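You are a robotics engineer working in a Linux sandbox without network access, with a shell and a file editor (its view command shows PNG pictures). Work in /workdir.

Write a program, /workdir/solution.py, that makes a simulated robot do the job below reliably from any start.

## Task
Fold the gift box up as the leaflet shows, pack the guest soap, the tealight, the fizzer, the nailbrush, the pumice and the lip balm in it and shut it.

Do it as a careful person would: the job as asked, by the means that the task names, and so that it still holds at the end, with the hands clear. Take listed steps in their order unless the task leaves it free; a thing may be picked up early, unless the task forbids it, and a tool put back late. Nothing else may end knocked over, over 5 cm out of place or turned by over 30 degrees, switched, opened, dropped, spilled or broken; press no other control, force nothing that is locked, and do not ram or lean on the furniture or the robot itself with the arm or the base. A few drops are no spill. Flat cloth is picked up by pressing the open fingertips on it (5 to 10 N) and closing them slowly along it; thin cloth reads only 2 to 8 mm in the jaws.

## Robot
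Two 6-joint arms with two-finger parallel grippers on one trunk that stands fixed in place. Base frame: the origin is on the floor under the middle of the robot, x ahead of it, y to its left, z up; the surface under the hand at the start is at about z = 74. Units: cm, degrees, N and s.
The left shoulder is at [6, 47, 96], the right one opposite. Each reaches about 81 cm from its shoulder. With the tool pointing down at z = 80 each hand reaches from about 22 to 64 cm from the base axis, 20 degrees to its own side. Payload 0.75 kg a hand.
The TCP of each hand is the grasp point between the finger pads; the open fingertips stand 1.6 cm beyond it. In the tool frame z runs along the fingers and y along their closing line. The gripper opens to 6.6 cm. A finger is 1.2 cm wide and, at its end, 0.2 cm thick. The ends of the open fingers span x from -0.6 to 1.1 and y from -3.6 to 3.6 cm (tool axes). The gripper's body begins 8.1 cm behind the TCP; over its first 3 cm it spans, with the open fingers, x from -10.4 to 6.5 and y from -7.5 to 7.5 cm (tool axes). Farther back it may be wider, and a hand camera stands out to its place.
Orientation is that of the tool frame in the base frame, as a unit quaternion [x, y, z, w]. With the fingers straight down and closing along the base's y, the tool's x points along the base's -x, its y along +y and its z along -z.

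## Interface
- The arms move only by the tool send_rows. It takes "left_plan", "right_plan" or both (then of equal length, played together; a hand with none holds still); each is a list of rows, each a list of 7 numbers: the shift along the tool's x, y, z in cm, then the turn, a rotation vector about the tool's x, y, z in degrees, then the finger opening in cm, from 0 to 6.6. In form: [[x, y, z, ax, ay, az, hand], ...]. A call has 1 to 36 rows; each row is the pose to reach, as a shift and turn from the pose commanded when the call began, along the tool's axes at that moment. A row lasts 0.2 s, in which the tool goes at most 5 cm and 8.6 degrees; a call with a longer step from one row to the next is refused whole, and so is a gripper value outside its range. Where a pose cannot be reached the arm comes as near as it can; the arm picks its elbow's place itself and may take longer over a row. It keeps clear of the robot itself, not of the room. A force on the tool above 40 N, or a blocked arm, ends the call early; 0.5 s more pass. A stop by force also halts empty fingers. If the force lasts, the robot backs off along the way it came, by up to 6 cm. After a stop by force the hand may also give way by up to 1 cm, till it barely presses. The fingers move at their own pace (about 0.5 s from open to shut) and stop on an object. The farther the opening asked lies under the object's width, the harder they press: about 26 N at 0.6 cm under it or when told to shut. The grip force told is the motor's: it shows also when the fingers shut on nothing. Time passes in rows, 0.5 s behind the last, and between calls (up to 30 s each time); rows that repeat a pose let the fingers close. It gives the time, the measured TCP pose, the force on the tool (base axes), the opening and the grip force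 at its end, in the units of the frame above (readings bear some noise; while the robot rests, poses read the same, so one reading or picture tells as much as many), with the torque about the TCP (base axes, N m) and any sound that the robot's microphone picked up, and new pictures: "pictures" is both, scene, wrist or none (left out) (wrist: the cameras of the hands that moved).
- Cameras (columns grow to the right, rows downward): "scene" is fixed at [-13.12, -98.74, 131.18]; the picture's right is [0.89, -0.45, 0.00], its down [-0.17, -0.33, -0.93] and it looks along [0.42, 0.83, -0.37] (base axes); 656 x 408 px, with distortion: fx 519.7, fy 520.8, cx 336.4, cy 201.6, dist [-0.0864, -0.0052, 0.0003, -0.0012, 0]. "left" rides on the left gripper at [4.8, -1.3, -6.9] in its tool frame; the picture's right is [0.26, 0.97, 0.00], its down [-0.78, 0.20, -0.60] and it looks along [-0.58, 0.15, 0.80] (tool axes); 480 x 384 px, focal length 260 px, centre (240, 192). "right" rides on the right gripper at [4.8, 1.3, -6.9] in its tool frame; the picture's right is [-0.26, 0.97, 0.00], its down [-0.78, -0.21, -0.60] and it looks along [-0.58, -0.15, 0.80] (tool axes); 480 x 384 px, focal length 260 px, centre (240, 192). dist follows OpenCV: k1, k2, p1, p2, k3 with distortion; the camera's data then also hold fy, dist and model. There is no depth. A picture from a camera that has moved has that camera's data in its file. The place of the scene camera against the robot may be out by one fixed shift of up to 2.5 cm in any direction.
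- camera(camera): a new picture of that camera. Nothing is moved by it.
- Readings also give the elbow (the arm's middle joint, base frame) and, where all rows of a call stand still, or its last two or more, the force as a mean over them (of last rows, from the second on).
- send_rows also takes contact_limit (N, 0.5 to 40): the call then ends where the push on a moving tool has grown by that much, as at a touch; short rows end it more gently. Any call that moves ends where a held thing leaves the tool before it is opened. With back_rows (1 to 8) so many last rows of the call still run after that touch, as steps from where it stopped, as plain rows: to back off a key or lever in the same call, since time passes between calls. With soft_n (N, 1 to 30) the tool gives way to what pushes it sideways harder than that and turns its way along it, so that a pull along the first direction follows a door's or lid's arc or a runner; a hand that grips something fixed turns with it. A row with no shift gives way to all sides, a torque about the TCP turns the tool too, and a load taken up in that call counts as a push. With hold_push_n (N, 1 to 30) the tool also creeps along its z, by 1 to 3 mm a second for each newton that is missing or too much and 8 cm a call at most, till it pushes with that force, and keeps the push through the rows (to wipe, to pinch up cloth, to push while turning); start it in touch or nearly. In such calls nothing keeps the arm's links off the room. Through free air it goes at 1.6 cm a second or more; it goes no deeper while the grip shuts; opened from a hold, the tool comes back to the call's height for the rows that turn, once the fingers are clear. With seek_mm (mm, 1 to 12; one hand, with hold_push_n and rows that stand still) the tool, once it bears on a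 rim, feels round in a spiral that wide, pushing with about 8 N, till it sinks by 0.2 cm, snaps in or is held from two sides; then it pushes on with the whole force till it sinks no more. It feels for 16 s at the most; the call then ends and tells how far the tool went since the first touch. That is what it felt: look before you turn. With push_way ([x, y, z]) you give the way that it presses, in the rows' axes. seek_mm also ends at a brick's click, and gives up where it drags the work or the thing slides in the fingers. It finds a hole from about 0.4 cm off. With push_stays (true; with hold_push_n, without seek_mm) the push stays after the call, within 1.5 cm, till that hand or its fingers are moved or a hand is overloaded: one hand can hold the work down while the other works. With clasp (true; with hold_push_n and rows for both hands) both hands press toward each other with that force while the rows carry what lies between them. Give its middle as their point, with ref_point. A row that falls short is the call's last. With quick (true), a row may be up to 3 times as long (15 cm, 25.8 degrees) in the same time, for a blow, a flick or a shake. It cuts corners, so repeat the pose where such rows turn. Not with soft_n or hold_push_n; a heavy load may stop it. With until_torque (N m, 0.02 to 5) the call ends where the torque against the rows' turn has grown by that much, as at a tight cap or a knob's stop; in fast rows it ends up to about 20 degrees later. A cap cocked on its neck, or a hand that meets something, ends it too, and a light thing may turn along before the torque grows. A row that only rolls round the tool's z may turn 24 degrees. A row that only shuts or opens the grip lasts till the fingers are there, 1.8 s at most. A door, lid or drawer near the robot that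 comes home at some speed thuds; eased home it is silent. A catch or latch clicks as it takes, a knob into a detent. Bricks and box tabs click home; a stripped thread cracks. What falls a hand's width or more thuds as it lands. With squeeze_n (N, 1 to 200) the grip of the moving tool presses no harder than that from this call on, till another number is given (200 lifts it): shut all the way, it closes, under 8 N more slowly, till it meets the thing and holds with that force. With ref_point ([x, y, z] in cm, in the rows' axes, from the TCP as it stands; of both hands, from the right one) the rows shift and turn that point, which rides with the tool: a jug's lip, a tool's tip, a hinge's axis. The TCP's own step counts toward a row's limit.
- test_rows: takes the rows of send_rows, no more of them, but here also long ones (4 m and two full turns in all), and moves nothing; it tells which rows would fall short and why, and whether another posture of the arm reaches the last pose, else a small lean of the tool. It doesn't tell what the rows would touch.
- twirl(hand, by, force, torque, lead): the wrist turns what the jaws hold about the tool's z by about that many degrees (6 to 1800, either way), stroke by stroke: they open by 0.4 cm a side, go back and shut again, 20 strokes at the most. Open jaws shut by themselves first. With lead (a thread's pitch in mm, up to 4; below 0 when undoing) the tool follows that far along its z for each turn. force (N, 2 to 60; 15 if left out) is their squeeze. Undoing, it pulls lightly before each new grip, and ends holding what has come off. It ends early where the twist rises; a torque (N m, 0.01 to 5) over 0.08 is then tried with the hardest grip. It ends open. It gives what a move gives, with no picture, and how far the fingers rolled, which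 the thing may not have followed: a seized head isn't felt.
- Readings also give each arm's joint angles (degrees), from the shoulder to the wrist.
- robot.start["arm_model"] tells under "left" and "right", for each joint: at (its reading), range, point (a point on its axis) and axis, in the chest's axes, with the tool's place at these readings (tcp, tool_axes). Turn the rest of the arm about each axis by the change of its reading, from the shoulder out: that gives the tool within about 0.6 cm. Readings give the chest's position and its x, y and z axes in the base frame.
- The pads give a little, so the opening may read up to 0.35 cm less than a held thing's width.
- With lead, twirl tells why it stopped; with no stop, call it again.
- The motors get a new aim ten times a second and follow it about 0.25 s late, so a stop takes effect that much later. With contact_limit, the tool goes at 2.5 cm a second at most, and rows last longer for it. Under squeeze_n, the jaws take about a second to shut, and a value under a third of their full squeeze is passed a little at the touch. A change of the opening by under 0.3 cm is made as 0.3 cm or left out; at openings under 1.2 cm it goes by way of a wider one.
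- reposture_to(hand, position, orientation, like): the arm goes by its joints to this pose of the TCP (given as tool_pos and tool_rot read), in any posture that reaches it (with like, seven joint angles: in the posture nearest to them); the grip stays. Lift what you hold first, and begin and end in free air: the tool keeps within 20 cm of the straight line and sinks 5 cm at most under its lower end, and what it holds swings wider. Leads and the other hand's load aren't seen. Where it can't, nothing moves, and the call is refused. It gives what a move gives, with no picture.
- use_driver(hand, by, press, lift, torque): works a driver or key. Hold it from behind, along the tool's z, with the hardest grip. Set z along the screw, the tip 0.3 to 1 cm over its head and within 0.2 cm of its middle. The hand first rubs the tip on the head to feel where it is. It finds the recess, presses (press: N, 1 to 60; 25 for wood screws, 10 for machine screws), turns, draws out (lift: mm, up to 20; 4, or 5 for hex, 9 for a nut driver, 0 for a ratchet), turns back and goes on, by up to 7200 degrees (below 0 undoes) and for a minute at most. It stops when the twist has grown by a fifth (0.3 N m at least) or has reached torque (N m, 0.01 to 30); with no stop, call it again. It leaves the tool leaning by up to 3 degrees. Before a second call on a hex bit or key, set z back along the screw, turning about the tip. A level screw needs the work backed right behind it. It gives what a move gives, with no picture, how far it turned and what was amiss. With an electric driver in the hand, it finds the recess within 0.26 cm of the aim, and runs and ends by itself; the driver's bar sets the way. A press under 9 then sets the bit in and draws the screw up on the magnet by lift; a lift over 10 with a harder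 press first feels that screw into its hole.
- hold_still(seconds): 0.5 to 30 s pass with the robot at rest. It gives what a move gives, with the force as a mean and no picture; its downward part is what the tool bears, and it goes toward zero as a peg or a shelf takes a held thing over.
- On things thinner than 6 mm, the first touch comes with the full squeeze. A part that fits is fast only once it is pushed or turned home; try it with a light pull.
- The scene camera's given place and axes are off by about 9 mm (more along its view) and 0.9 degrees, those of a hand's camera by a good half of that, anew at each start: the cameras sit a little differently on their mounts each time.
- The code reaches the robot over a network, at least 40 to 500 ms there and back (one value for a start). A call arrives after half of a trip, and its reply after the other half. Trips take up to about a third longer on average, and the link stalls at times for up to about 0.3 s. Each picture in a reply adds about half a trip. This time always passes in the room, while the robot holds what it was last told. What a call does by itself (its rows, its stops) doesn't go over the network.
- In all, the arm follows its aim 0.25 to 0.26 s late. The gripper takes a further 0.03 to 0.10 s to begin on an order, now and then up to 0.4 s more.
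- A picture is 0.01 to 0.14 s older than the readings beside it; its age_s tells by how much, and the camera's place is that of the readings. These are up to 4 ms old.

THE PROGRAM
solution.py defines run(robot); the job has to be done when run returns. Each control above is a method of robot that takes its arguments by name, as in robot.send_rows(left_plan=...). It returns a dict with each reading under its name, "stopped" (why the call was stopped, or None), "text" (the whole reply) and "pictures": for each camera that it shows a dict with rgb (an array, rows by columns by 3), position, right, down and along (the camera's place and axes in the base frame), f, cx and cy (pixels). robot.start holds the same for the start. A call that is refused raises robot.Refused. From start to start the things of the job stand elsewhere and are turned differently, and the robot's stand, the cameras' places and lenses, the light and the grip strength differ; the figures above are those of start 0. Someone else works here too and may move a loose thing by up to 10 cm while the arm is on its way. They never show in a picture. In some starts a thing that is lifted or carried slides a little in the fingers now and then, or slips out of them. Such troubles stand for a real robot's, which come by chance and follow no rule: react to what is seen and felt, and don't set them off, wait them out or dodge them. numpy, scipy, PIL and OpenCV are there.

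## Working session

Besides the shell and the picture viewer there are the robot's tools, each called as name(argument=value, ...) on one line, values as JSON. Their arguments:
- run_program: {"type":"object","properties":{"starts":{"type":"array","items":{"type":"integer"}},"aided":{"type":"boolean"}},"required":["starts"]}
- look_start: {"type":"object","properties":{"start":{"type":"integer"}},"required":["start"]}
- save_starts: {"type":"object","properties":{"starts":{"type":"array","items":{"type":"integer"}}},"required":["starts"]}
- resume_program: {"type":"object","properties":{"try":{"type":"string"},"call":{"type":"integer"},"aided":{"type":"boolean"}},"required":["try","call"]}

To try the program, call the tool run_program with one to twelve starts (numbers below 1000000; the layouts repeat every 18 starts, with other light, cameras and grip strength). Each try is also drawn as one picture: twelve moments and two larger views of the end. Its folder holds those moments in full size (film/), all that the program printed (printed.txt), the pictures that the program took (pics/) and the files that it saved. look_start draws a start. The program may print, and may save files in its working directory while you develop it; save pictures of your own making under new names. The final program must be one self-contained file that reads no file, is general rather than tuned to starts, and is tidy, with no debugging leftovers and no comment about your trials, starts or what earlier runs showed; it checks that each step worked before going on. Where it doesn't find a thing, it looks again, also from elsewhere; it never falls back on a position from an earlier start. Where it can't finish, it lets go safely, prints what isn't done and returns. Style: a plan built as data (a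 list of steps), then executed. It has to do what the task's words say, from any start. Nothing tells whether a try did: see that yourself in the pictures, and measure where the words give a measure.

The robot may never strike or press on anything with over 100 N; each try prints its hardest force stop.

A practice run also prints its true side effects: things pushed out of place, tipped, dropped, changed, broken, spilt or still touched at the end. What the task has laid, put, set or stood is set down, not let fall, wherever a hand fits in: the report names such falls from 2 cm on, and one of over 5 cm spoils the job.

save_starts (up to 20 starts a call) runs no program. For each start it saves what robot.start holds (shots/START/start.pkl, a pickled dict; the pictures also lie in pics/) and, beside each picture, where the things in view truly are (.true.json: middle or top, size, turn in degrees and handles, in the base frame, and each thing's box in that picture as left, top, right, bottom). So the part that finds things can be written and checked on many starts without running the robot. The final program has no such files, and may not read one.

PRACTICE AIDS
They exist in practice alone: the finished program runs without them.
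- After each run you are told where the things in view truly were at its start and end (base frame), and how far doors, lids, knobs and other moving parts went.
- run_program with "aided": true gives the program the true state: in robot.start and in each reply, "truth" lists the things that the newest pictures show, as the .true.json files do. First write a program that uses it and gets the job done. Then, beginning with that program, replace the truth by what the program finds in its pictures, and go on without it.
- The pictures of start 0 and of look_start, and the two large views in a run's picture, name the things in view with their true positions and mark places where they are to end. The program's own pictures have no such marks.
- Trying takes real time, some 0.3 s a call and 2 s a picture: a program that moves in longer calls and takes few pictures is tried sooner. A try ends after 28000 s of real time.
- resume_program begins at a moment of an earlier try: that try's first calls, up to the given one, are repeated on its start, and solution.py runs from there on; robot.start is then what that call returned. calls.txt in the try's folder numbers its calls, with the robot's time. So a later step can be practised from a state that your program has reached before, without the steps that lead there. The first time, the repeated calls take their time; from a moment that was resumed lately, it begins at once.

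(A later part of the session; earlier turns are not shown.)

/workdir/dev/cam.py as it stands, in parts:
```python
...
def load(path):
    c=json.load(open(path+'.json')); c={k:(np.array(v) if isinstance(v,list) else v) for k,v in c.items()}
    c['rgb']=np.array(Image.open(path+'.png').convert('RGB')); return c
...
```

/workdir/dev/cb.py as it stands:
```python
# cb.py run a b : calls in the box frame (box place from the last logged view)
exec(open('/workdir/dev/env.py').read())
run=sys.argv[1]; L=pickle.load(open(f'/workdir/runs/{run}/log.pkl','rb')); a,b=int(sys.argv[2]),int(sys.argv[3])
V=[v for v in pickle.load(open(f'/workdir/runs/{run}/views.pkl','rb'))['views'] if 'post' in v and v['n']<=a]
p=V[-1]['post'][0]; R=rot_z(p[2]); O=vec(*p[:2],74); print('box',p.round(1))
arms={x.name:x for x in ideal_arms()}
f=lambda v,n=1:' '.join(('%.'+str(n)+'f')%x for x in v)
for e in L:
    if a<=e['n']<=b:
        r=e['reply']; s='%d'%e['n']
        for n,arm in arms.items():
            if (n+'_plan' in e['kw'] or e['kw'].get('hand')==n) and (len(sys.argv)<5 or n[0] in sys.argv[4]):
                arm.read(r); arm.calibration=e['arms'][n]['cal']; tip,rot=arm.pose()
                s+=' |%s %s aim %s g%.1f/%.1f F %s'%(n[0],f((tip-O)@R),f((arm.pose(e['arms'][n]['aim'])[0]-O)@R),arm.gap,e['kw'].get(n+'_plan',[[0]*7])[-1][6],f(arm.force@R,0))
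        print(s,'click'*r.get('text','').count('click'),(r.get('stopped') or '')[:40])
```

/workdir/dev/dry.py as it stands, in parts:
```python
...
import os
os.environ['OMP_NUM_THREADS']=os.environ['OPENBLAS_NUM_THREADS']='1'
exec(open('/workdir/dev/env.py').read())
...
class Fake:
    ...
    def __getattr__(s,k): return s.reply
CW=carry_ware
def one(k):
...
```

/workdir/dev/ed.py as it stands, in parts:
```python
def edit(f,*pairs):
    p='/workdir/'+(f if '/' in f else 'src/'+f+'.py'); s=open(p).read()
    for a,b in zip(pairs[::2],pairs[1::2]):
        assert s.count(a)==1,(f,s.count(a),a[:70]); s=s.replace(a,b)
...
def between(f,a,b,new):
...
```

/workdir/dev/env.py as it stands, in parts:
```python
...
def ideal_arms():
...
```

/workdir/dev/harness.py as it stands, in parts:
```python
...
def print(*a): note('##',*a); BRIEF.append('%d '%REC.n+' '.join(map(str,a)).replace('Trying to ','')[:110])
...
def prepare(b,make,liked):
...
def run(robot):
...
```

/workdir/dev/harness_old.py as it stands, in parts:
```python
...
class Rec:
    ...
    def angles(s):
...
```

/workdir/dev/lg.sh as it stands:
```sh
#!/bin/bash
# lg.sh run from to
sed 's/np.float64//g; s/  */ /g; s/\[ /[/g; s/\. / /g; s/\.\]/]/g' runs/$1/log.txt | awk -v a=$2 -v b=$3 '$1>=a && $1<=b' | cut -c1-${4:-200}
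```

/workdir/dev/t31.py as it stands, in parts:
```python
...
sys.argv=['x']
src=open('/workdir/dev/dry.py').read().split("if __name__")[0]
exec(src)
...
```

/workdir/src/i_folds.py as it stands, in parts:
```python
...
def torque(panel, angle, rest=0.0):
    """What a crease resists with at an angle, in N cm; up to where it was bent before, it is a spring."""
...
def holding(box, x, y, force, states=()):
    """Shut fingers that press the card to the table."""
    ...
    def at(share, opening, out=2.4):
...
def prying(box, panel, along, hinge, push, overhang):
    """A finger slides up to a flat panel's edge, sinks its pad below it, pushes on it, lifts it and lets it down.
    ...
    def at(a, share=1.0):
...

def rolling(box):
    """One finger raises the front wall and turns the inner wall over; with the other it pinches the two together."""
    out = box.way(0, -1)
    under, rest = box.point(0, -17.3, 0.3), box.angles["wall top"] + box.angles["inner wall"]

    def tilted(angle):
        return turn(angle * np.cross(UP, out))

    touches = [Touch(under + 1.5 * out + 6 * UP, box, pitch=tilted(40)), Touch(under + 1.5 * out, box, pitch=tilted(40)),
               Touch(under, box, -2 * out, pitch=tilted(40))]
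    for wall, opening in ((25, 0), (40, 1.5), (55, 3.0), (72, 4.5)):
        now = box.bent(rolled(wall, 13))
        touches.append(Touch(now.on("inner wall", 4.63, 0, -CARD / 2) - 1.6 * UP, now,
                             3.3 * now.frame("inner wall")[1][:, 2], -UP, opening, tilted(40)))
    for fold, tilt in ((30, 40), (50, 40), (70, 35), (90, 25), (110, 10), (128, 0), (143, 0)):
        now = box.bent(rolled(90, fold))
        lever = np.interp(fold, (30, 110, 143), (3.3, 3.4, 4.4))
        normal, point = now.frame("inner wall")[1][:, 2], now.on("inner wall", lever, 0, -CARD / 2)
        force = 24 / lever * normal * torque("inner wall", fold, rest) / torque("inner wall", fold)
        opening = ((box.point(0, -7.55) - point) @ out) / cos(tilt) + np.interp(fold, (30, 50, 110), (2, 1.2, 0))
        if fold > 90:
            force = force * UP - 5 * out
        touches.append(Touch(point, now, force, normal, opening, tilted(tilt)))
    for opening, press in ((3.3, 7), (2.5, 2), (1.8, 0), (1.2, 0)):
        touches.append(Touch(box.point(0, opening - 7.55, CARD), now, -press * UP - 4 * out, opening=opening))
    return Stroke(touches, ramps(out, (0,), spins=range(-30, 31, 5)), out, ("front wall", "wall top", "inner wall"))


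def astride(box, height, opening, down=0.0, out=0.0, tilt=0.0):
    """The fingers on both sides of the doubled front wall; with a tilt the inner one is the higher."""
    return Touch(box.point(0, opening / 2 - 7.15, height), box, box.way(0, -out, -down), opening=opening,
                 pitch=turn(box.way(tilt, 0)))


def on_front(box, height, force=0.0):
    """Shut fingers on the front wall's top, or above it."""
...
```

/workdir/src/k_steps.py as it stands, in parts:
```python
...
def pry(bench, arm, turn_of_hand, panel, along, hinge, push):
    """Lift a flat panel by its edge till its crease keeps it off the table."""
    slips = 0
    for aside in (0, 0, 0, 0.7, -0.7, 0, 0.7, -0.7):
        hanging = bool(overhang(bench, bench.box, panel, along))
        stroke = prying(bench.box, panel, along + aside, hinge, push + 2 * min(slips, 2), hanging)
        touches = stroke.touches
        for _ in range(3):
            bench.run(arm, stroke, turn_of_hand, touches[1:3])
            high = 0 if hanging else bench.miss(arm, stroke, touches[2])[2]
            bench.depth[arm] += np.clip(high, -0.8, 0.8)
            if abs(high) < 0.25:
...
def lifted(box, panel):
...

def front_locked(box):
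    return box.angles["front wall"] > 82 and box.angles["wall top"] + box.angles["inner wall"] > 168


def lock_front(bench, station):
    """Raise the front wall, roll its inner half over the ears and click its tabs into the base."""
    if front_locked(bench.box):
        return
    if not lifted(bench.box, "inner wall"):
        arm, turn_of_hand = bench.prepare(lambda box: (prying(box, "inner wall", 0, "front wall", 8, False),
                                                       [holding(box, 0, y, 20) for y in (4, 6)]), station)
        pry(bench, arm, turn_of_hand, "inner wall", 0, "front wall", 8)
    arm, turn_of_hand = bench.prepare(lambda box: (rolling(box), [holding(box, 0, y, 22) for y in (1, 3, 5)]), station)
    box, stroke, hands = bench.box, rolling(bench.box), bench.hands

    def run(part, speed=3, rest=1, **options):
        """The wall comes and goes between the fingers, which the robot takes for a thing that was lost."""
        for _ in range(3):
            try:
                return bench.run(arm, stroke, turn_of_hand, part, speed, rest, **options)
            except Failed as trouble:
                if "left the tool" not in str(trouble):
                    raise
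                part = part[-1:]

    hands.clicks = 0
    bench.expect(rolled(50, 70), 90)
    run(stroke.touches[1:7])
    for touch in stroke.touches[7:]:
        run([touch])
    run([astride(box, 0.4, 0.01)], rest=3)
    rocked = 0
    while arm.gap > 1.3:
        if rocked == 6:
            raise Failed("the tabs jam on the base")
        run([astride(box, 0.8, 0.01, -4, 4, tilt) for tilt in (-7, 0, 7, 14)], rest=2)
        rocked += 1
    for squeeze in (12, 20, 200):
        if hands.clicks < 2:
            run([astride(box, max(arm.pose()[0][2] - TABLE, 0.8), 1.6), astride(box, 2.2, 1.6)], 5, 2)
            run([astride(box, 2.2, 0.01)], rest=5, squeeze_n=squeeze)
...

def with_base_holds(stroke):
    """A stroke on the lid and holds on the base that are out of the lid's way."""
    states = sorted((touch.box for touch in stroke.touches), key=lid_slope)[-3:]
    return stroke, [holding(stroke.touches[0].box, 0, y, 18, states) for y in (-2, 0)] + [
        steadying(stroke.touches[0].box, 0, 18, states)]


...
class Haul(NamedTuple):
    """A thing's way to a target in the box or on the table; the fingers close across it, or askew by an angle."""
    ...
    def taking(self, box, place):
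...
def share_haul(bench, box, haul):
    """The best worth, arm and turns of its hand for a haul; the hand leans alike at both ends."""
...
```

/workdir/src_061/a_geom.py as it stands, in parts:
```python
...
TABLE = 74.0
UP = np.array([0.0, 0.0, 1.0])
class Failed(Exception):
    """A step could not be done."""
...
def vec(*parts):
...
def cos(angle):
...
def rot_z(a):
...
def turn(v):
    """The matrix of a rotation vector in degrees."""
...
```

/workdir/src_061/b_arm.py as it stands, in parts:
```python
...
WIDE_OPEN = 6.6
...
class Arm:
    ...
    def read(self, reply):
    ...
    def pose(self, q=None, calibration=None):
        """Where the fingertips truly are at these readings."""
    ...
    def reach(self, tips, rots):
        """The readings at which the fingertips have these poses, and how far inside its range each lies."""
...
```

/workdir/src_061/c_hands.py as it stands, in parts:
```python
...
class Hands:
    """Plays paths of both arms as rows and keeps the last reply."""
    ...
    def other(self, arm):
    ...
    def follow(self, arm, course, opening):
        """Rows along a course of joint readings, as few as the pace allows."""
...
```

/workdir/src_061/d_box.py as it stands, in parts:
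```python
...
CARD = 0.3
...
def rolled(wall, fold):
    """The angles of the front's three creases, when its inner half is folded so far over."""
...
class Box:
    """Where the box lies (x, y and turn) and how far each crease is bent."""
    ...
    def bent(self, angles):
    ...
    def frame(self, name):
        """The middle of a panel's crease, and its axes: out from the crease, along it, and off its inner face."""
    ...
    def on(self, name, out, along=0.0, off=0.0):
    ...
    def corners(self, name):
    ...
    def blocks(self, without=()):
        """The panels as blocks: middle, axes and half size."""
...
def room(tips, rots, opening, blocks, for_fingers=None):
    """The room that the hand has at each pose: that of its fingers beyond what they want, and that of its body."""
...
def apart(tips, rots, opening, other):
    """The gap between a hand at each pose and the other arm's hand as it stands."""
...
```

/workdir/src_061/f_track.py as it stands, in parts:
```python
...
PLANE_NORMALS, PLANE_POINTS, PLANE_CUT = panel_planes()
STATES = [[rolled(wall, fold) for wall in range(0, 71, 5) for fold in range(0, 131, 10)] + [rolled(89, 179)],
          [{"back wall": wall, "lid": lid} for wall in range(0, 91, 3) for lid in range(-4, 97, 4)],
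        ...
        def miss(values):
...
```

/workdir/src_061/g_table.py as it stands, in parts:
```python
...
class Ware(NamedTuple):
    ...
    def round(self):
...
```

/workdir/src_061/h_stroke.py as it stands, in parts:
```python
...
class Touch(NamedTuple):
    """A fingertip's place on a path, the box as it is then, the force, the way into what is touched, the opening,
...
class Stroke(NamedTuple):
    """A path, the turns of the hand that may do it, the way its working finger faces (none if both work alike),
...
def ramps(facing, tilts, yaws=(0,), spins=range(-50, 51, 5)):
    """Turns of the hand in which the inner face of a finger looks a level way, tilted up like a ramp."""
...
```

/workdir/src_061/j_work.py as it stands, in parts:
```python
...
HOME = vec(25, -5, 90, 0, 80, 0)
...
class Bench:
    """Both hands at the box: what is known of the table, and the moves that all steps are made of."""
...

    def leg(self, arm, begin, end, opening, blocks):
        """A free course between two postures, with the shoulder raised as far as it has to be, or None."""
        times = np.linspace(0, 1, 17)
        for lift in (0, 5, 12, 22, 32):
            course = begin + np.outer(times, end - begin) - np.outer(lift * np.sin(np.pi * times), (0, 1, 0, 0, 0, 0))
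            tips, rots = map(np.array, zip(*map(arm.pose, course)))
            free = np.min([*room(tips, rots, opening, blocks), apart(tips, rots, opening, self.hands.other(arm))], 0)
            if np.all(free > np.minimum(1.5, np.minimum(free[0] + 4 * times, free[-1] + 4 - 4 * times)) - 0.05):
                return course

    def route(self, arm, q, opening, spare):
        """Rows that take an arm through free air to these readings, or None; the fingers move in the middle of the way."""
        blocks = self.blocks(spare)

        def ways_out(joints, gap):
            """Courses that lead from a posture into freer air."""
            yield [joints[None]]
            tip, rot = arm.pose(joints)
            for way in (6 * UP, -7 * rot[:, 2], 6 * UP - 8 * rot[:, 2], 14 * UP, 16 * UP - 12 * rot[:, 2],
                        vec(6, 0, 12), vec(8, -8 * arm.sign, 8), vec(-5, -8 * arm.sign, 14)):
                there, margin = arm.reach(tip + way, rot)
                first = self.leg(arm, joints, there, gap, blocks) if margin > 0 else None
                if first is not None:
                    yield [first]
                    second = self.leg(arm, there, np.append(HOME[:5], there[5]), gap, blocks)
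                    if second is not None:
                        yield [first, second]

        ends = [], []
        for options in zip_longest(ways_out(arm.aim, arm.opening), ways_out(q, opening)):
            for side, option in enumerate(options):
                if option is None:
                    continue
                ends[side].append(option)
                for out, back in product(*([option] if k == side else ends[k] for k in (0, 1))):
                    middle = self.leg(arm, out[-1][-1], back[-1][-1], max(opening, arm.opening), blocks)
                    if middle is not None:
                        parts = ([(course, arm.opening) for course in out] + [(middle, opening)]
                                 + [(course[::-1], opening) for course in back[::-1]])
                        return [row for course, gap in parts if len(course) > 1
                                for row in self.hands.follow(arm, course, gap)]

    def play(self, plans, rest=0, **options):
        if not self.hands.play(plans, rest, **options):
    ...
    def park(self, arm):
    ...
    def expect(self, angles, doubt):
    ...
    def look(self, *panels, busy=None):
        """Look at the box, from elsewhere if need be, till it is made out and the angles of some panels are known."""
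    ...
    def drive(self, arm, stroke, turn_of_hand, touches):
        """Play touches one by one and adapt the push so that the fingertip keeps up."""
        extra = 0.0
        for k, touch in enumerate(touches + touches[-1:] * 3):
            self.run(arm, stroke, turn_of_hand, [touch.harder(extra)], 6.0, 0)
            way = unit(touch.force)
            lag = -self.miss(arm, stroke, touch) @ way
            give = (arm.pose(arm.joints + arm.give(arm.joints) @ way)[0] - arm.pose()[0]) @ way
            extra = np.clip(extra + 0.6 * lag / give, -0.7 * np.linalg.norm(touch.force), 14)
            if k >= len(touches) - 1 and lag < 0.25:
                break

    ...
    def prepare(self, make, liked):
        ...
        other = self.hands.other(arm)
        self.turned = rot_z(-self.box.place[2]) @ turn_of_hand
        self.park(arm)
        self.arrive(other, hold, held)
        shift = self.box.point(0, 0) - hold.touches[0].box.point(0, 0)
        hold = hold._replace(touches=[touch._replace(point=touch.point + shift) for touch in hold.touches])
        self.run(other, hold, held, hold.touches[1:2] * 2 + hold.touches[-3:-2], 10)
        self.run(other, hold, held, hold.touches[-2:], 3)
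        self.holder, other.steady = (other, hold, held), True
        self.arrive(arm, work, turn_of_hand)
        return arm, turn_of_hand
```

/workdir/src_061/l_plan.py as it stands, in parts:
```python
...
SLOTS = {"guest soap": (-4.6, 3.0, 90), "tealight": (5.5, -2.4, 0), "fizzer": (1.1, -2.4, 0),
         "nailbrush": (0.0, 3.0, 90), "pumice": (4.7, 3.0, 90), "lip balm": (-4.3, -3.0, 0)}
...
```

```bash
cd /workdir; cat > dev/ck.py <<'EOF'
# helper: bench from a checkpoint on the ideal robot
import os
os.environ['OMP_NUM_THREADS']=os.environ['OPENBLAS_NUM_THREADS']='1'
src=open('/workdir/dev/dry.py').read(); exec(src[:src.index('CW=carry_ware')])
def from_ck(run,k):
    st=pickle.load(open(f'/workdir/runs/{run}/ck_{k}.pkl','rb')); f=Fake(); hands=Hands(f); f.hands=hands; b=Bench(hands)
    for a,d in zip(hands.arms,st['arms']): a.__dict__.update(d)
    b.__dict__.update(st['rest']); b.box=Box(st['place'],st['angles']); return b
EOF
cat > /tmp/t.py <<'EOF'
exec(open('/workdir/dev/ck.py').read())
b=from_ck('061_start45',12); b.box=b.box.at((38.5,2.6,-10.5)); print(b.wares,b.edge,{k:round(v) for k,v in b.box.angles.items()})
h=Haul('tealight',SLOTS['tealight'],True); w,arm,take,put=share_haul(b,b.box,h); print(w,arm.name,take)
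st=h.taking(b.box,b.wares['tealight']); tip,rot=st.pose(st.touches[0],take); q,m=arm.reach(tip,rot); print(q,m,arm.aim)
print(room(tip,rot,st.touches[0].opening,b.blocks()))
b.park(b.hands.other(arm))
for way in (6 * UP, -7 * rot[:, 2], 6 * UP - 8 * rot[:, 2], 14 * UP, 16 * UP - 12 * rot[:, 2],vec(6, 0, 12), vec(8, -8 * arm.sign, 8), vec(-5, -8 * arm.sign, 14)):
    there,mg=arm.reach(tip+way,rot); print(way,mg.round(),[round(float(x),1) for x in room(tip+way,rot,6.2,b.blocks())],b.leg(arm,q,there,6.2,b.blocks()) is not None,b.leg(arm, there, np.append(HOME[:5], there[5]), 6.2, b.blocks()) is not None)
print(b.route(arm,q,6.2,0) is not None)
EOF
python /tmp/t.py; python - <<'EOF'
import pickle,glob,numpy as np
for r in sorted(glob.glob('/workdir/runs/061*')):
    L=pickle.load(open(r+'/log.pkl','rb')); big=[(e['n'],n[0],round(float(np.linalg.norm(e['reply'][n+'_wrist_force'])))) for e in L if 'left_wrist_force' in e['reply'] for n in('left','right') if np.linalg.norm(e['reply'][n+'_wrist_force'])>34]
    print(r[-2:],' '.join('%d%s%d'%b for b in big))
EOF
```

```text
{'tealight': array([26.07, 21.73,  0.  ]), 'fizzer': array([31.  , 35.47,  0.  ]), 'lip balm': array([ 56.93, -36.  ,   0.  ]), 'pumice': array([ 46.8 , -35.73,  10.  ]), 'nailbrush': array([ 48.47, -42.33, 162.5 ])} 23.40000000000001 {'base': 0, 'front wall': 88, 'wall top': 90, 'inner wall': 89, 'right tab': 0, 'left tab': 0, 'right side': 89, 'left side': 87, 'right front ear': 82, 'left front ear': 85, 'right back ear': 85, 'left back ear': 90, 'back wall': 42, 'lid': 12, 'right wing': 93, 'left wing': 87, 'flap': 67}
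0.41518204805288716 left [[ 0.35  0.87 -0.35]
 [ 0.61 -0.5  -0.61]
 [-0.71  0.   -0.71]]
[  23.83   15.52  131.53   56.73   58.41 -139.25] 28.753210232891576 [ 56.11  58.07  38.44  13.56  73.94 -51.99]
(np.float64(0.5963044792226447), np.float64(1.3637466642911735))
[0. 0. 6.] 40.0 [1.3, 4.8] False True
[2.47 4.29 4.95] 34.0 [2.1, 7.9] False True
[ 2.83  4.9  11.66] 41.0 [5.3, 12.5] False True
[ 0.  0. 14.] 44.0 [6.3, 10.2] False True
[ 4.24  7.35 24.49] 19.0 [16.7, 15.3] False True
[ 6.  0. 12.] 42.0 [2.8, 9.0] False True
[8. 8. 8.] 37.0 [6.1, 13.5] False True
[-5.  8. 14.] 36.0 [12.9, 6.7] False True
False
33 165l38
34 47r35 220l34 222l39 223l37 224l37 225l35 226l36 227l35 228l36 229l35 230l36 231l34 236l34 237l34 238l34 243l35 244l35 245l34 246l35 254l34 255l35
35 42r36 52r34 165r36 166r36 226r38
37 189r34
39 36l36 47l36 48l36 200l39 217l38 218l36 219l36 220l36 238l35 246l35 248l34 249l35 250l35 251l34 255l37 256l37 257l35 258l38 259l36 260l35 263l35 265l35 266l35 267l35 268l35 269l35 270l35 271l36 290l36 291l36 292l35 293l36 294l35
40 44r38 54r40 232l35 250l34 253l37 254l36 255l35 256l34
42 42l35 52l37 53l35 216l35 217l35 219l36 223l34 224l35 227l34 240l36 241l37 242l34 243l35 244l35 245l36 246l36 247l37 248l35 249l36 250l34 251l35 252l35 253l35 257l37 258l35 259l36
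43 74r35 78r37 79r36 82r34 86r34 89r34 91r34 92r34 94r34 126r38 127r36 128r34 199l38 200l38 201l35 202l37 203l39 204l37 207l34 224l35 226l37 227l37 228l36 229l36 230l36 232l36 233l35 234l35 249l38 250l38 251l36 252l36 253l34 257l36 258l34
44 284l35 285l36 286l35 287l35 292l36 293l35 294l35 300l34 305l34 307l36 308l35
45 185r38 186r38 187r36 188r37 189r34 193r34 239r35 240r34 242r35 244r34
47 26l35 27l35 36r35 115r34 116r34 118r34 203l35 204l37 205l35 206l35 207l35 209l34 211l37 212l35 215l34 236l36 237l36 238l36 239l36 240l36 241l34 242l36 243l37 244l36 245l34 246l35 247l34 252l38 255l34 256l36 258l34 259l34
48 39r35 50r37 51r37 52r35 53r38 61r34 179r37 180r34 181r38
```

```bash
cd /workdir; dev/lg.sh 061_start42 352 385 170; python dev/cb.py 061_start42 360 364;  dev/lg.sh 061_start47 376 405 170; python dev/cb.py 061_start47 383 387; dev/lg.sh 061_start43 245 300 150
```

```text
358 950 glance l* #95 [(0.94)] err [-0 0.2 -0.4] | BAD WT 89/80 IW 89/99
360 955 sight #96 nailbrush True [52.87 -27.73 147.5 ] [53.1 -27.7 -34.1] [(2.4)]
363 964 gap 0.00 of 2.8
363 964 ## Trying to pack the nailbrush: the nailbrush is not in the fingers.
366 971 glance r* #97 [(0.66)] err [0.3 -0 -0.7] | BW=40 lid=11 BAD WT 89/80
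367 976 sight #98 nailbrush True [58.34 -31.19 147.5 ] [58.6 -31.2 -34.1] [(3.6), (11.3), (11.8)]
368 980 sight #99 nailbrush True [58.6 -31.27 140 ] [58.6 -31.2 -34.1] [(4.4), (9.9), (10.6)]
371 988 gap 2.75 of 2.8
373 995 glance r #100 [(0.47)] err [0.3 -0 -0.7] | BAD WT 89/80 IW 89/99
374 998 glance l* #101 [(0.73)] err [0.2 0.1 -0 ] | BAD WT 89/80 IW 89/99
376 1004 gap 2.75 of 2.8
379 1009 glance r #102 [(0.64)] err [-0.1 0 -0.3] | BAD WT 89/80 IW 89/99
379 1009 == step 15 pack the pumice
380 1014 sight #104 pumice True [50.07 -41.33 150 ] [50.2 -41.3 -28.1] [(4.1), (7.9), (12.4)]
383 1022 gap 3.16 of 3.2
385 1028 glance r #105 [(0.87)] err [0 0.1 -0.7] | BAD WT 89/80 IW 89/99
box [ 37.   -7.4 180.5]
360 |r -15.9 20.5 8.6 aim -15.9 20.5 8.6 g5.2/5.2 F 13 3 1  
361 |r -15.8 20.5 8.6 aim -15.7 20.5 8.6 g5.2/5.2 F 3 1 2  
362 |r -15.6 20.3 0.5 aim -15.7 20.5 0.4 g5.2/5.2 F -1 0 4  
363 |r -15.4 20.4 0.2 aim -15.7 20.5 0.4 g0.0/0.0 F 3 2 3  
364 |r -15.7 20.7 7.1 aim -15.9 20.7 7.2 g0.0/0.0 F -0 -1 -6  
376 991 gap 2.76 of 2.8
378 997 glance r #100 [(0.82)] err [-0.1 0.1 0.4] | BAD WT 89/80 IW 89/99 BW 44/35
379 1000 gap 2.73 of 2.8
382 1005 glance r #101 [(0.93)] err [-0 0.1 0.7] | BAD WT 89/80 IW 89/99 BW 44/35
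382 1005 == step 15 pack the pumice
383 1009 sight #103 pumice True [48.6 -38.47 135 ] [49 -38.4 134.5] [(2.4), (2.8), (8.9)]
386 1018 gap 0.00 of 3.2
386 1018 ## Trying to pack the pumice: the pumice is not in the fingers.
389 1026 glance r* #104 [(0.74)] lid=5~2 err [-0.1 0.1 0.5] | BAD BW 45/35 lid 5/18
390 1029 sight #105 pumice False [48.6 -38.47 135 ] [58.4 -38.7 136.5] [(6.2), (6.8), (9.1)]
391 1032 sight #106 pumice True [58.07 -38.8 135 ] [58.4 -38.7 136.5] [(1.0), (3.0), (8.4)]
392 1035 sight #107 pumice True [58 -38.87 135 ] [58.4 -38.7 136.5] [(3.6), (8.6), (10.2)]
395 1042 gap 3.15 of 3.2
397 1049 glance r #108 [(0.8)] err [0 0.1 -0 ] | BAD WT 89/80 IW 89/99 BW 45/35 lid 5/18
398 1052 gap 3.15 of 3.2
401 1057 glance r #109 [(0.98)] err [-0.1 -0.1 0.5] | RS=91 BAD WT 89/80 IW 89/99 BW 45/35
401 1057 == step 16 pack the lip balm
402 1061 sight #111 lip balm True [36.07 -31.73 0 ] [36.4 -31.7 -57.5] [(3.5)]
405 1069 gap 3.87 of 4.0
box [ 40.7  -0.1 182.1]
383 |r -6.7 38.7 8.5 aim -6.5 38.5 8.5 g5.6/5.6 F -2 -1 2  
384 |r -6.7 38.7 8.5 aim -6.5 38.6 8.5 g5.6/5.6 F -4 -1 1  
385 |r -6.5 38.8 0.4 aim -6.5 38.6 0.3 g5.6/5.6 F -0 -1 6  
386 |r -6.7 38.5 0.4 aim -6.5 38.6 0.3 g0.0/0.0 F -3 -1 5  
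387 |r -6.9 38.5 7.4 aim -6.7 38.5 7.4 g0.0/0.0 F -1 -0 -6  
246 623 glance l* #66 [(0.78)] err [-0 0 -0.6] | BAD WT 89/80 IW 89/99
247 627 glance l #67 [(0.93)] err [-0.2 0.2 -0.4] | 
250 636 glance r #68 [(0.98)] err [-0.1 -0.1 -0.5] | 
250 636 prepared right q [51 31 95 8 45 129] hold [45 57 71 26 32 128]
251 638 miss [0.03 0.15 0.42] F [2 4 21]
252 640 miss [0.18 0.32 -0.05] F [-1 -2 14]
253 643 miss [-0.13 0.7 0.08] F [12 2 -0]
254 648 miss [-2.13 1.19 0.81] F [2 -0 -6]
255 651 glance r #69 [(1.0)] RW=0~4 err [-0.2 -0 -0.6] | 
256 653 miss [0.22 0.26 0.1 ] F [3 3 17]
257 656 miss [-0.04 0.57 -0.02] F [7 -3 -4]
258 661 miss [-2.41 1.63 0.8 ] F [0 0 -7]
259 664 glance r #70 [(0.98)] RW=1~4 err [-0.1 -0.1 -0.2] | 
260 666 miss [0.24 0.21 -0.05] F [7 6 15]
261 669 miss [-0.08 0.68 -0 ] F [12 -0 -2]
262 674 miss [-2.77 1.94 0.81] F [1 -0 -6]
263 676 glance r #71 [(1.0)] RW=1~4 err [-0 -0 0.2] | 
264 679 miss [0.35 0.24 0.03] F [5 3 15]
265 682 miss [-0.07 0.76 -0 ] F [18 3 -2]
266 687 miss [-2.56 1.85 0.85] F [1 -0 -6]
267 690 glance r #72 [(0.97)] RW=1~4 err [-0.1 -0.1 -0.1] | RLW=1
268 692 miss [0.07 0.04 0.01] F [-0 2 14]
269 696 miss [-0.02 0.67 0.04] F [15 -0 -4]
270 700 miss [-2.56 1.9 0.78] F [3 1 -5]
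271 703 glance r #73 [(0.95)] RW=1~4 err [-0.2 -0 -0.5] | 
272 705 miss [0.12 0.25 0.01] F [9 6 16]
273 708 miss [-0.09 0.64 -0.01] F [10 -3 -4]
274 713 miss [-2.58 1.89 0.88] F [2 1 -5]
275 716 glance r #74 [(0.97)] RW=2~4 err [-0.1 -0.1 0.1] | 
276 718 miss [0.3 0.23 -0.07] F [4 2 15]
277 721 miss [-0.07 0.68 0.02] F [14 0 -4]
278 726 miss [-2.33 1.74 0.83] F [1 -1 -6]
279 728 glance r #75 [(0.97)] RW=1~4 err [-0.2 -0 -0.2] | 
280 731 miss [0.29 0.16 0.02] F [3 3 12]
281 734 miss [-0.04 0.63 0.03] F [15 1 -3]
282 739 miss [-2.51 1.98 0.73] F [1 -1 -7]
283 742 glance r #76 [(0.98)] RW=1~4 err [-0.1 -0.1 -0.1] | 
283 742 ## Trying to fold the near wing of the lid: the right wing stays flat.
287 753 glance l* #77 [(0.84)] RW=2~3 err [-0.1 0.2 -0.3] | BAD WT 89/80 IW 89/99
288 758 glance l #78 [(0.94)] err [-0.2 0.2 0.1] | 
291 766 glance r #79 [(0.91)] err [0 -0.1 -0.3] | 
291 766 prepared right q [38 30 106 55 39 71] hold [50 56 72 -6 26 148]
292 769 miss [0.14 0.15 0.53] F [8 7 23]
293 770 miss [0.23 0.36 -0.05] F [6 6 19]
294 774 miss [-0.07 0.52 -0.01] F [11 0 -4]
295 778 miss [0.15 0.7 -0.18] F [15 3 -5]
297 783 glance r* #80 [(0.84)] RW=10~3 err [0.1 -0 -0.8] | RLW=11
300 790 miss [-0.37 0.3 0.54] F [14 1 4]
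```

```bash
cd /workdir; cat dev/ed.py; cat > /tmp/e.py <<'EOF'
exec(open('/workdir/dev/ed.py').read())
between('i_folds','def rolling(box):','def astride(','''def rolling(box, inward=5.0):
    """One finger raises the front wall and turns the inner wall over, while the other bears inward on the front wall;
    then they pinch the two together. A wall that is half rolled already is taken between the fingers instead."""
    out = box.way(0, -1)
    under, rest = box.point(0, -17.3, 0.3), box.angles["wall top"] + box.angles["inner wall"]

    def tilted(angle):
        return turn(angle * np.cross(UP, out))

    def round_wall(wall, away, back=0.0):
        now = box.bent({"front wall": wall})
        outer = now.on("front wall", 3, 0, -CARD / 2 - away)
        return Touch(outer + tilted(40) @ (back * UP - WIDE_OPEN * out), now, opening=WIDE_OPEN, pitch=tilted(40))

    if rest > 45:
        begin = box.angles["front wall"]
        touches = [*(round_wall(begin, 0.85, back) for back in (9, 4, 0)),
                   *(round_wall(wall, 0) for wall in np.linspace(begin, 88, 4))]
    else:
        touches = [Touch(under + 1.5 * out + 6 * UP, box, pitch=tilted(40)),
                   Touch(under + 1.5 * out, box, pitch=tilted(40)), Touch(under, box, -2 * out, pitch=tilted(40))]
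        for wall, opening in ((25, 0), (40, 1.5), (55, 3.0), (72, 4.5)):
            now = box.bent(rolled(wall, 13))
            touches.append(Touch(now.on("inner wall", 4.63, 0, -CARD / 2) - 1.6 * UP, now,
                                 3.3 * now.frame("inner wall")[1][:, 2], -UP, opening, tilted(40)))
    for fold, tilt in ((30, 40), (50, 40), (70, 35), (90, 25), (110, 10), (128, 0), (143, 0))[(rest > 45) + (rest > 55):]:
        now = box.bent(rolled(90, fold))
        lever = np.interp(fold, (30, 110, 143), (3.3, 3.4, 4.4))
        normal, point = now.frame("inner wall")[1][:, 2], now.on("inner wall", lever, 0, -CARD / 2)
        force = 24 / lever * normal * torque("inner wall", fold, rest) / torque("inner wall", fold)
        opening = ((box.point(0, -7.55) - point) @ out) / cos(tilt) + np.interp(fold, (30, 50, 110), (2, 1.2, 0))
        if fold > 90:
            force = force * UP - inward * out
        touches.append(Touch(point, now, force, normal, opening, tilted(tilt)))
    for opening, press in ((3.3, 7), (2.5, 2), (1.8, 0), (1.2, 0)):
        touches.append(Touch(box.point(0, opening - 7.55, CARD), now, -press * UP - 4 * out, opening=opening))
    return Stroke(touches, ramps(out, (0,), spins=range(-30, 31, 5)), out, ("front wall", "wall top", "inner wall"))


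''')
between('k_steps','def front_locked(box):','def with_base_holds','''def front_locked(box):
    return box.angles["front wall"] > 82 and box.angles["wall top"] + box.angles["inner wall"] > 168


def work_wall(bench, worker, touches, speed=3, rest=1, **options):
    """Play touches at the front wall. It comes and goes between the fingers, which the robot takes for a lost thing."""
    for _ in range(3):
        try:
            return bench.run(*worker, touches, speed, rest, **options)
        except Failed as trouble:
            if "left the tool" not in str(trouble):
                raise
            touches = touches[-1:]


def roll_over(bench, worker):
    """Raise the front wall and turn its inner half down; where that catches on the ears, ease off and come again."""
    arm, stroke, _ = worker
    box = stroke.touches[0].box
    work_wall(bench, worker, stroke.touches[1:7])
    for touch in stroke.touches[7:-9]:
        work_wall(bench, worker, [touch])
    for inward in (5, -2, 1, -6):
        touches = rolling(box, inward).touches
        for touch in touches[-9:-6]:
            work_wall(bench, worker, [touch])
        if bench.miss(arm, stroke, touches[-7])[2] < 0.4:
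            for touch in stroke.touches[-6:]:
                work_wall(bench, worker, [touch])
            return
    raise Failed("the inner wall catches on the ears")


def pinch_front(bench, worker):
    """Pinch the doubled wall shut. Where its tabs jam on the base, a rock of the hand lifts them over it."""
    arm, box = worker[0], bench.box
    work_wall(bench, worker, [astride(box, 0.4, 0.01)], rest=3)
    for push in (4, 4, 8, 8, 12, 12, 14):
        if arm.gap > 1.3:
            work_wall(bench, worker, [astride(box, 0.8, 0.01, -4, push, tilt) for tilt in (-7, 0, 7, 14, 7)]
                      + [astride(box, 0.8, 0.01, 0, 2)], rest=2)
    if arm.gap > 1.3:
        raise Failed("the tabs jam on the base")


def click_front(bench, worker):
    """Press the doubled wall down, held in the fingers or else from above, till both tabs click."""
    arm, box, hands = worker[0], bench.box, bench.hands
    for squeeze in (12, 20, 200):
        if hands.clicks < 2:
            work_wall(bench, worker, [astride(box, max(arm.pose()[0][2] - TABLE, 0.8), 1.6), astride(box, 2.2, 1.6)], 5, 2)
            work_wall(bench, worker, [astride(box, 2.2, 0.01)], rest=5, squeeze_n=squeeze)
            for down in (8, 14, 20):
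                if hands.clicks < 2:
                    work_wall(bench, worker, [astride(box, 2, 0.01, down)], rest=2)
            work_wall(bench, worker, [astride(box, 1.6, 0.01)], 5, 0)
    work_wall(bench, worker, [astride(box, 1.6, 2.4)], 5, 2, squeeze_n=200)
    work_wall(bench, worker, [astride(box, 4, 4), astride(box, 8, WIDE_OPEN)], 5)
    if hands.clicks == 1:
        work_wall(bench, worker, [on_front(box, 3), on_front(box, 2)], 5, 3)
        work_wall(bench, worker, [on_front(box, 0, 8), on_front(box, 0, 16)], rest=2)
        work_wall(bench, worker, [on_front(box, 5)], 6)
    if not hands.clicks:
        raise Failed("the tabs do not click in")


def lock_front(bench, station):
    """Raise the front wall, roll its inner half over the ears and click its tabs into the base."""
    if front_locked(bench.box):
        return
    if not lifted(bench.box, "inner wall"):
        arm, turn_of_hand = bench.prepare(lambda box: (prying(box, "inner wall", 0, "front wall", 8, False),
                                                       [holding(box, 0, y, 20) for y in (4, 6)]), station)
        pry(bench, arm, turn_of_hand, "inner wall", 0, "front wall", 8)
    arm, turn_of_hand = bench.prepare(lambda box: (rolling(box), [holding(box, 0, y, 22) for y in (1, 3, 5)]), station)
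    worker = arm, rolling(bench.box), turn_of_hand
    bench.hands.clicks = 0
    bench.expect(rolled(50, 70), 90)
    try:
        roll_over(bench, worker)
        bench.turned = None
        pinch_front(bench, worker)
        click_front(bench, worker)
    finally:
        if bench.hands.clicks:
            bench.expect(rolled(89, 179), 1)
    bench.look("front wall")
    if not front_locked(bench.box):
        raise Failed("the front wall is not locked")


''')
edit('f_track',' for fold in range(0, 131, 10)] + [rolled(89, 179)],',' for fold in range(0, 141, 10)],')
edit('k_steps','for aside in (0, 0, 0, 0.7, -0.7, 0, 0.7, -0.7):','for aside in (0, 0, 0.7, -0.7, 0):')
edit('l_plan','tries=4','tries=6')
edit('j_work','''        self.holder, other.steady = (other, hold, held), True
''','''        self.holder, other.steady, other.drag = (other, hold, held), True, np.zeros(6)
        self.run(other, hold, held, hold.touches[-1:], rest=0)
''','if k >= len(touches) - 1 and lag < 0.25:','if k >= len(touches) - 1 and (lag < 0.25 or np.linalg.norm(arm.force) > 32):',
'''    def leg(self, arm, begin, end, opening, blocks):
        """A free course between two postures, with the shoulder raised as far as it has to be, or None."""
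''','''    def leg(self, arm, begin, end, opening, blocks, gain):
        """A free course between two postures, with the shoulder raised as far as it has to be, or None.
        From a tight place at either end it has to gain room at some rate."""
''','''np.minimum(free[0] + 4 * times, free[-1] + 4 - 4 * times)) - 0.05''','''np.minimum(free[0] + gain * times, free[-1] + gain * (1 - times))) - 0.05''',
'def route(self, arm, q, opening, spare):','def route(self, arm, q, opening, spare, gain=4.0):',
'first = self.leg(arm, joints, there, gap, blocks)','first = self.leg(arm, joints, there, gap, blocks, gain)',
'there[5]), gap, blocks)','there[5]), gap, blocks, gain)',
'max(opening, arm.opening), blocks)','max(opening, arm.opening), blocks, 4.0)',
'''                                for row in self.hands.follow(arm, course, gap)]
''','''                                for row in self.hands.follow(arm, course, gap)]
        return self.route(arm, q, opening, spare, 0.0) if gain else None
''')
EOF
python /tmp/e.py; sed -i 's/TRIES=4/TRIES=6/' dev/harness.py; sed -i 's/b.leg(arm,q,there,6.2,b.blocks())/b.leg(arm,q,there,6.2,b.blocks(),0)/; s/6.2, b.blocks()) is not None/6.2, b.blocks(),0) is not None/' /tmp/t.py; python /tmp/t.py | tail -9; sed -n '/^def scan/,/^def refine/p' src/f_track.py | head -3
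```

```text
def edit(f,*pairs):
    p='/workdir/'+(f if '/' in f else 'src/'+f+'.py'); s=open(p).read()
    for a,b in zip(pairs[::2],pairs[1::2]):
        assert s.count(a)==1,(f,s.count(a),a[:70]); s=s.replace(a,b)
    open(p,'w').write(s)
def between(f,a,b,new):
    p='/workdir/'+(f if '/' in f else 'src/'+f+'.py'); s=open(p).read()
    i=s.index(a); k=s.index(b,i+1) if b else len(s); open(p,'w').write(s[:i]+new+s[k:])
[0. 0. 6.] 40.0 [1.3, 4.8] False True
[2.47 4.29 4.95] 34.0 [2.1, 7.9] False True
[ 2.83  4.9  11.66] 41.0 [5.3, 12.5] False True
[ 0.  0. 14.] 44.0 [6.3, 10.2] False True
[ 4.24  7.35 24.49] 19.0 [16.7, 15.3] False True
[ 6.  0. 12.] 42.0 [2.8, 9.0] False True
[8. 8. 8.] 37.0 [6.1, 13.5] False True
[-5.  8. 14.] 36.0 [12.9, 6.7] True True
True
def scan(view, box, doubts, states):
    """Of some states of a few creases, the one within their doubts that a picture bears out best by far, or none."""
    creases = list(states[0])
```

```bash
cd /workdir; cat >> /tmp/t.py <<'EOF'
for way in (6 * UP, -7 * rot[:, 2]):
    there,mg=arm.reach(tip+way,rot); times=np.linspace(0,1,9); course=q+np.outer(times,there-q); tips, rots = map(np.array, zip(*map(arm.pose, course)))
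    print([x.round(2) for x in room(tips,rots,6.2,b.blocks())],apart(tips,rots,6.2,b.hands.other(arm)))
print((tip-b.box.point(0,0))@rot_z(b.box.place[2]), rot_z(-b.box.place[2])@rot, b.box.corners('flap'),tip)
EOF
python /tmp/t.py | tail -12
```

```text
[ 6.  0. 12.] 42.0 [2.8, 9.0] False True
[8. 8. 8.] 37.0 [6.1, 13.5] False True
[-5.  8. 14.] 36.0 [12.9, 6.7] True True
True
[array([0.6 , 0.53, 0.63, 0.27, 0.1 , 0.28, 0.77, 0.97, 1.27]), array([1.36, 1.73, 2.11, 2.5 , 2.89, 3.28, 3.72, 4.22, 4.76])] [51.13 50.83 50.54 50.27 50.03 49.8  49.6  49.41 49.25]
[array([0.6 , 0.43, 0.39, 0.71, 0.75, 1.17, 1.39, 1.72, 2.13]), array([1.36, 2.14, 2.93, 3.73, 4.55, 5.38, 6.22, 7.07, 7.93])] [51.13 51.29 51.49 51.72 51.98 52.27 52.58 52.92 53.29]
[-15.71  16.54   8.83] [[ 0.24  0.94 -0.24]
 [ 0.67 -0.33 -0.67]
 [-0.71  0.   -0.71]] [[33.89 22.75 88.47]
 [50.02 19.76 88.47]
 [48.59 17.95 91.79]
 [34.58 20.54 91.79]] [26.07 21.73 82.83]
```

```bash
cd /workdir; cat > /tmp/e.py <<'EOF'
exec(open('/workdir/dev/ed.py').read())
edit('j_work','''    def leg(self, arm, begin, end, opening, blocks, gain):
        """A free course between two postures, with the shoulder raised as far as it has to be, or None.
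        From a tight place at either end it has to gain room at some rate."""
''','''    def leg(self, arm, begin, end, opening, blocks, want=1.5):
        """A course with some room between two postures, with the shoulder raised as far as it has to be, or None."""
''','np.minimum(1.5, np.minimum(free[0] + gain * times, free[-1] + gain * (1 - times))) - 0.05','np.minimum(want, np.minimum(free[0] + 4 * times, free[-1] + 4 - 4 * times)) - 0.05',
'spare, gain=4.0):','spare, want=1.5):','there, gap, blocks, gain) if','there, gap, blocks, want) if','there[5]), gap, blocks, gain)','there[5]), gap, blocks)',
'blocks, 4.0)','blocks)','return self.route(arm, q, opening, spare, 0.0) if gain else None','return self.route(arm, q, opening, spare, want - 0.7) if want > 0.5 else None')
EOF
python /tmp/e.py; sed -i 's/b.blocks(),0)/b.blocks(),0.1)/g' /tmp/t.py; python /tmp/t.py | tail -18 | head -9; time ALL=1 python dev/dry.py 2>&1 | cut -c1-330
```

```text
(np.float64(0.5963044792226447), np.float64(1.3637466642911735))
[0. 0. 6.] 40.0 [1.3, 4.8] True True
[2.47 4.29 4.95] 34.0 [2.1, 7.9] True True
[ 2.83  4.9  11.66] 41.0 [5.3, 12.5] True True
[ 0.  0. 14.] 44.0 [6.3, 10.2] False True
[ 4.24  7.35 24.49] 19.0 [16.7, 15.3] False True
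[ 6.  0. 12.] 42.0 [2.8, 9.0] False True
[8. 8. 8.] 37.0 [6.1, 13.5] False True
[-5.  8. 14.] 36.0 [12.9, 6.7] True True
0 (42,11,179) e26 |rs ->(44,5,179) 0.33|ls ->(37,8,180) 0.35|lfe 0.64|rfe ->(40,5,180) 0.59|roll 0.70 0.53|lbe 0.44|rbe 0.79|lw 0.33|f 0.36|rw ->(40,12,190) 0.33|rw ->(40,2,180) 0.61 0.71|gs 0.40|t 0.80|f 0.75|n 0.94|p fetch-15 0.75 0.71|lb 0.69|shut 0.77  T862 P82 cpu35
1 (50,-15,14) e25 |ls ->(43,-8,14) 0.38|rs ->(37,-8,0) 0.35|rfe 0.64|lfe ->(40,-8,0) 0.50|roll 0.62 0.47|rbe 0.36|lbe 0.70|rw 0.35|f 0.41|lw ->(40,-12,350) 0.33|lw ->(40,-5,0) 0.51 0.71|gs 0.54|t 0.64|f 0.72|n 0.94|p 0.57|lb 0.78|shut 0.66  T848 P81 cpu23
2 (44,-5,172) e25 |rs 0.37|ls ->(37,-2,170) 0.35|lfe 0.42|rfe 0.85|roll 0.93 0.49|lbe 0.82|rbe ->(40,0,180) 0.75|lw ->(40,8,170) 0.55|f 0.54|rw ->(37,8,190) 0.31|rw 0.80 0.64|gs 0.68|t 0.93|f 0.82|n 0.75|p 0.57|lb 0.57|shut 0.56  T828 P79 cpu37
3 (43,5,164) e27 |rs ->(44,0,164) 0.43|ls ->(37,2,190) 0.35|lfe 0.83|rfe ->(40,0,180) 0.74|roll 0.86 0.47|lbe 0.59|rbe 0.75|lw ->(40,8,170) 0.55|f 0.54|rw ->(40,12,190) 0.33|rw ->(40,0,180) 0.65 0.71|gs 0.39|t 0.75|f 0.75|n 0.96|p 0.71|lb 0.77|shut 0.83  T865 P83 cpu27
4 (49,-5,186) e36 |rs ->(43,0,186) 0.34|ls ->(43,-5,160) 0.37|lfe ->(43,0,180) 0.46|rfe 0.68|roll 0.80 0.44|lbe 0.45|rbe 0.63|lw ->(43,5,170) 0.50|f 0.37|rw ->(43,15,180) 0.38|rw ->(43,2,180) 0.67 0.70|gs fetch-30 0.90 0.33|t fetch0 0.48 0.79|f 0.75|n 0.75|p 0.67|lb 0.57|shut 0.64  T914 P85 cpu36
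5 (36,1,194) e22 |rs ->(42,0,194) 0.35|ls ->(37,2,190) 0.35|lfe 0.83|rfe ->(40,0,180) 0.74|roll 0.86 0.47|lbe 0.59|rbe 0.75|lw ->(40,8,170) 0.55|f 0.54|rw ->(40,12,190) 0.33|rw ->(40,0,180) 0.65 0.71|gs 0.39|t 0.75|f 0.75|n 0.94|p 0.71|lb 0.77|shut 0.83  T866 P83 cpu26
6 (44,-3,159) e22 |rs 0.48|ls 0.34|lfe ->(38,2,180) 0.64|rfe 0.26|roll 0.83 0.54|lbe 0.57|rbe 0.33|lw 0.32|f 0.29|rw ->(40,10,200) 0.36|rw 0.64 0.58|gs 0.68|t 0.93|f 0.82|n ->(37,-8,180) 0.94|p 0.71|lb 0.69|shut 0.93  T804 P77 cpu23
7 (43,-10,191) e23 |rs 0.26|ls ->(38,-5,210) 0.42|lfe 0.33|rfe ->(42,-5,190) 0.41|roll 0.86 ->(42,-2,180) 0.41|lbe 0.60|rbe 0.56|lw ->(40,8,170) 0.55|f 0.54|rw ->(42,10,180) 0.35|rw 0.38 0.71|gs 0.68|t 0.80|f 0.77|n ->(37,-8,180) 0.96|p 0.71|lb ->(37,-5,180) 0.55|shut 0.97  T890 P85 cpu22
8 (38,6,166) e23 |rs ->(43,5,166) 0.34|ls ->(37,2,190) 0.35|lfe 0.83|rfe ->(40,0,180) 0.74|roll 0.86 0.47|lbe 0.59|rbe 0.75|lw ->(40,8,170) 0.55|f 0.54|rw ->(40,12,190) 0.33|rw ->(40,0,180) 0.65 0.71|gs fetch-15 0.86 0.39|t 0.75|f 0.75|n 0.96|p 0.71|lb 0.77|shut 0.83  T881 P84 cpu33
9 (44,-4,3) e23 |ls 0.31|rs ->(38,-2,350) 0.34|rfe 0.76|lfe ->(42,0,0) 0.69|roll 0.84 0.46|rbe 0.54|lbe 0.69|rw ->(43,-10,10) 0.52|f 0.55|lw ->(40,-12,350) 0.33|lw ->(40,0,0) 0.65 0.71|gs fetch-30 0.77 0.68|t 0.68|f 0.85|n 0.81|p 0.37|lb 0.71|shut 0.83  T886 P82 cpu26
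10 (34,-1,200) e25 |rs ->(42,0,200) 0.41|ls 0.32|lfe 0.76|rfe ->(40,0,180) 0.74|roll 0.86 ->(40,-2,180) 0.42|lbe 0.62|rbe 0.62|lw ->(40,8,170) 0.55|f 0.54|rw ->(42,10,180) 0.35|rw 0.38 0.71|gs 0.68|t 0.93|f 0.77|n ->(37,-8,180) 0.96|p 0.71|lb 0.85|shut 0.93  T865 P83 cpu26
11 (41,-0,206) e25 |rs 0.47|ls 0.38|lfe 0.63|rfe ->(42,0,190) 0.46|roll 0.81 0.44|lbe ->(40,8,180) 0.36|rbe 0.70|lw 0.35|f 0.41|rw ->(40,12,190) 0.33|rw ->(40,0,180) 0.65 0.71|gs 0.39|t 0.75|f 0.75|n 0.96|p 0.71|lb 0.77|shut 0.83  T818 P79 cpu21
12 (44,1,27) e22 |ls 0.50|rs 0.36|rfe ->(40,-2,0) 0.59|lfe 0.64|roll 0.80 0.56|rbe 0.48|lbe 0.79|rw 0.29|f ->(40,-8,0) 0.41|lw ->(40,-12,350) 0.33|lw ->(40,0,0) 0.65 0.71|gs 0.53|t 0.92|f 0.85|n 0.81|p 0.37|lb 0.71|shut 0.83  T823 P79 cpu18
13 (48,3,160) e30 |rs 0.35|ls ->(38,-5,170) 0.36|lfe ->(40,0,180) 0.59|rfe 0.74|roll 0.86 0.47|lbe 0.59|rbe 0.75|lw ->(40,8,170) 0.55|f 0.54|rw ->(42,12,200) 0.41|rw ->(40,0,180) 0.65 0.71|gs 0.39|t 0.75|f 0.75|n 0.75|p fetch0 0.47 0.71|lb 0.77|shut 0.83  T875 P82 cpu25
14 (46,9,164) e31 |rs ->(43,0,164) 0.39|ls ->(38,2,190) 0.34|lfe 0.76|rfe ->(40,0,180) 0.74|roll 0.86 0.47|lbe 0.59|rbe 0.75|lw ->(40,8,170) 0.55|f 0.54|rw ->(42,10,200) 0.33|rw 0.55 0.58|gs 0.68|t 0.93|f 0.82|n ->(38,-5,180) 0.96|p fetch-30 0.27 0.71|lb 0.85|shut 0.91  T890 P84 cpu27
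15 (40,0,155) e22 |rs 0.42|ls 0.38|lfe ->(40,2,170) 0.41|rfe 0.66|roll 0.81 0.55|lbe 0.64|rbe ->(38,2,180) 0.33|lw 0.32|f 0.29|rw ->(40,12,190) 0.33|rw ->(40,0,180) 0.65 0.71|gs 0.39|t 0.75|f 0.75|n 0.96|p 0.71|lb 0.77|shut 0.83  T819 P79 cpu21
16 (42,-7,215) e26 |rs 0.40|ls 0.29|lfe 0.36|rfe ->(40,0,180) 0.74|roll 0.86 0.31|lbe 0.59|rbe 0.75|lw ->(40,8,170) 0.55|f 0.54|rw ->(42,10,180) 0.35|rw 0.38 0.71|gs 0.49|t 0.93|f 0.77|n ->(37,-8,180) 0.96|p 0.58|lb 0.85|shut 0.93  T833 P79 cpu32
17 (41,0,38) e23 |ls 0.54|rs 0.48|rfe ->(40,-5,10) 0.49|lfe 0.62|roll 0.71 0.54|rbe 0.59|lbe ->(42,-8,10) 0.50|rw 0.51|f 0.52|lw ->(40,-12,350) 0.33|lw ->(40,-5,0) 0.51 0.71|gs 0.56|t 0.64|f 0.72|n 0.94|p 0.57|lb 0.78|shut 0.66  T830 P79 cpu19
real	4m3.617s
user	7m15.205s
sys	0m27.892s
```

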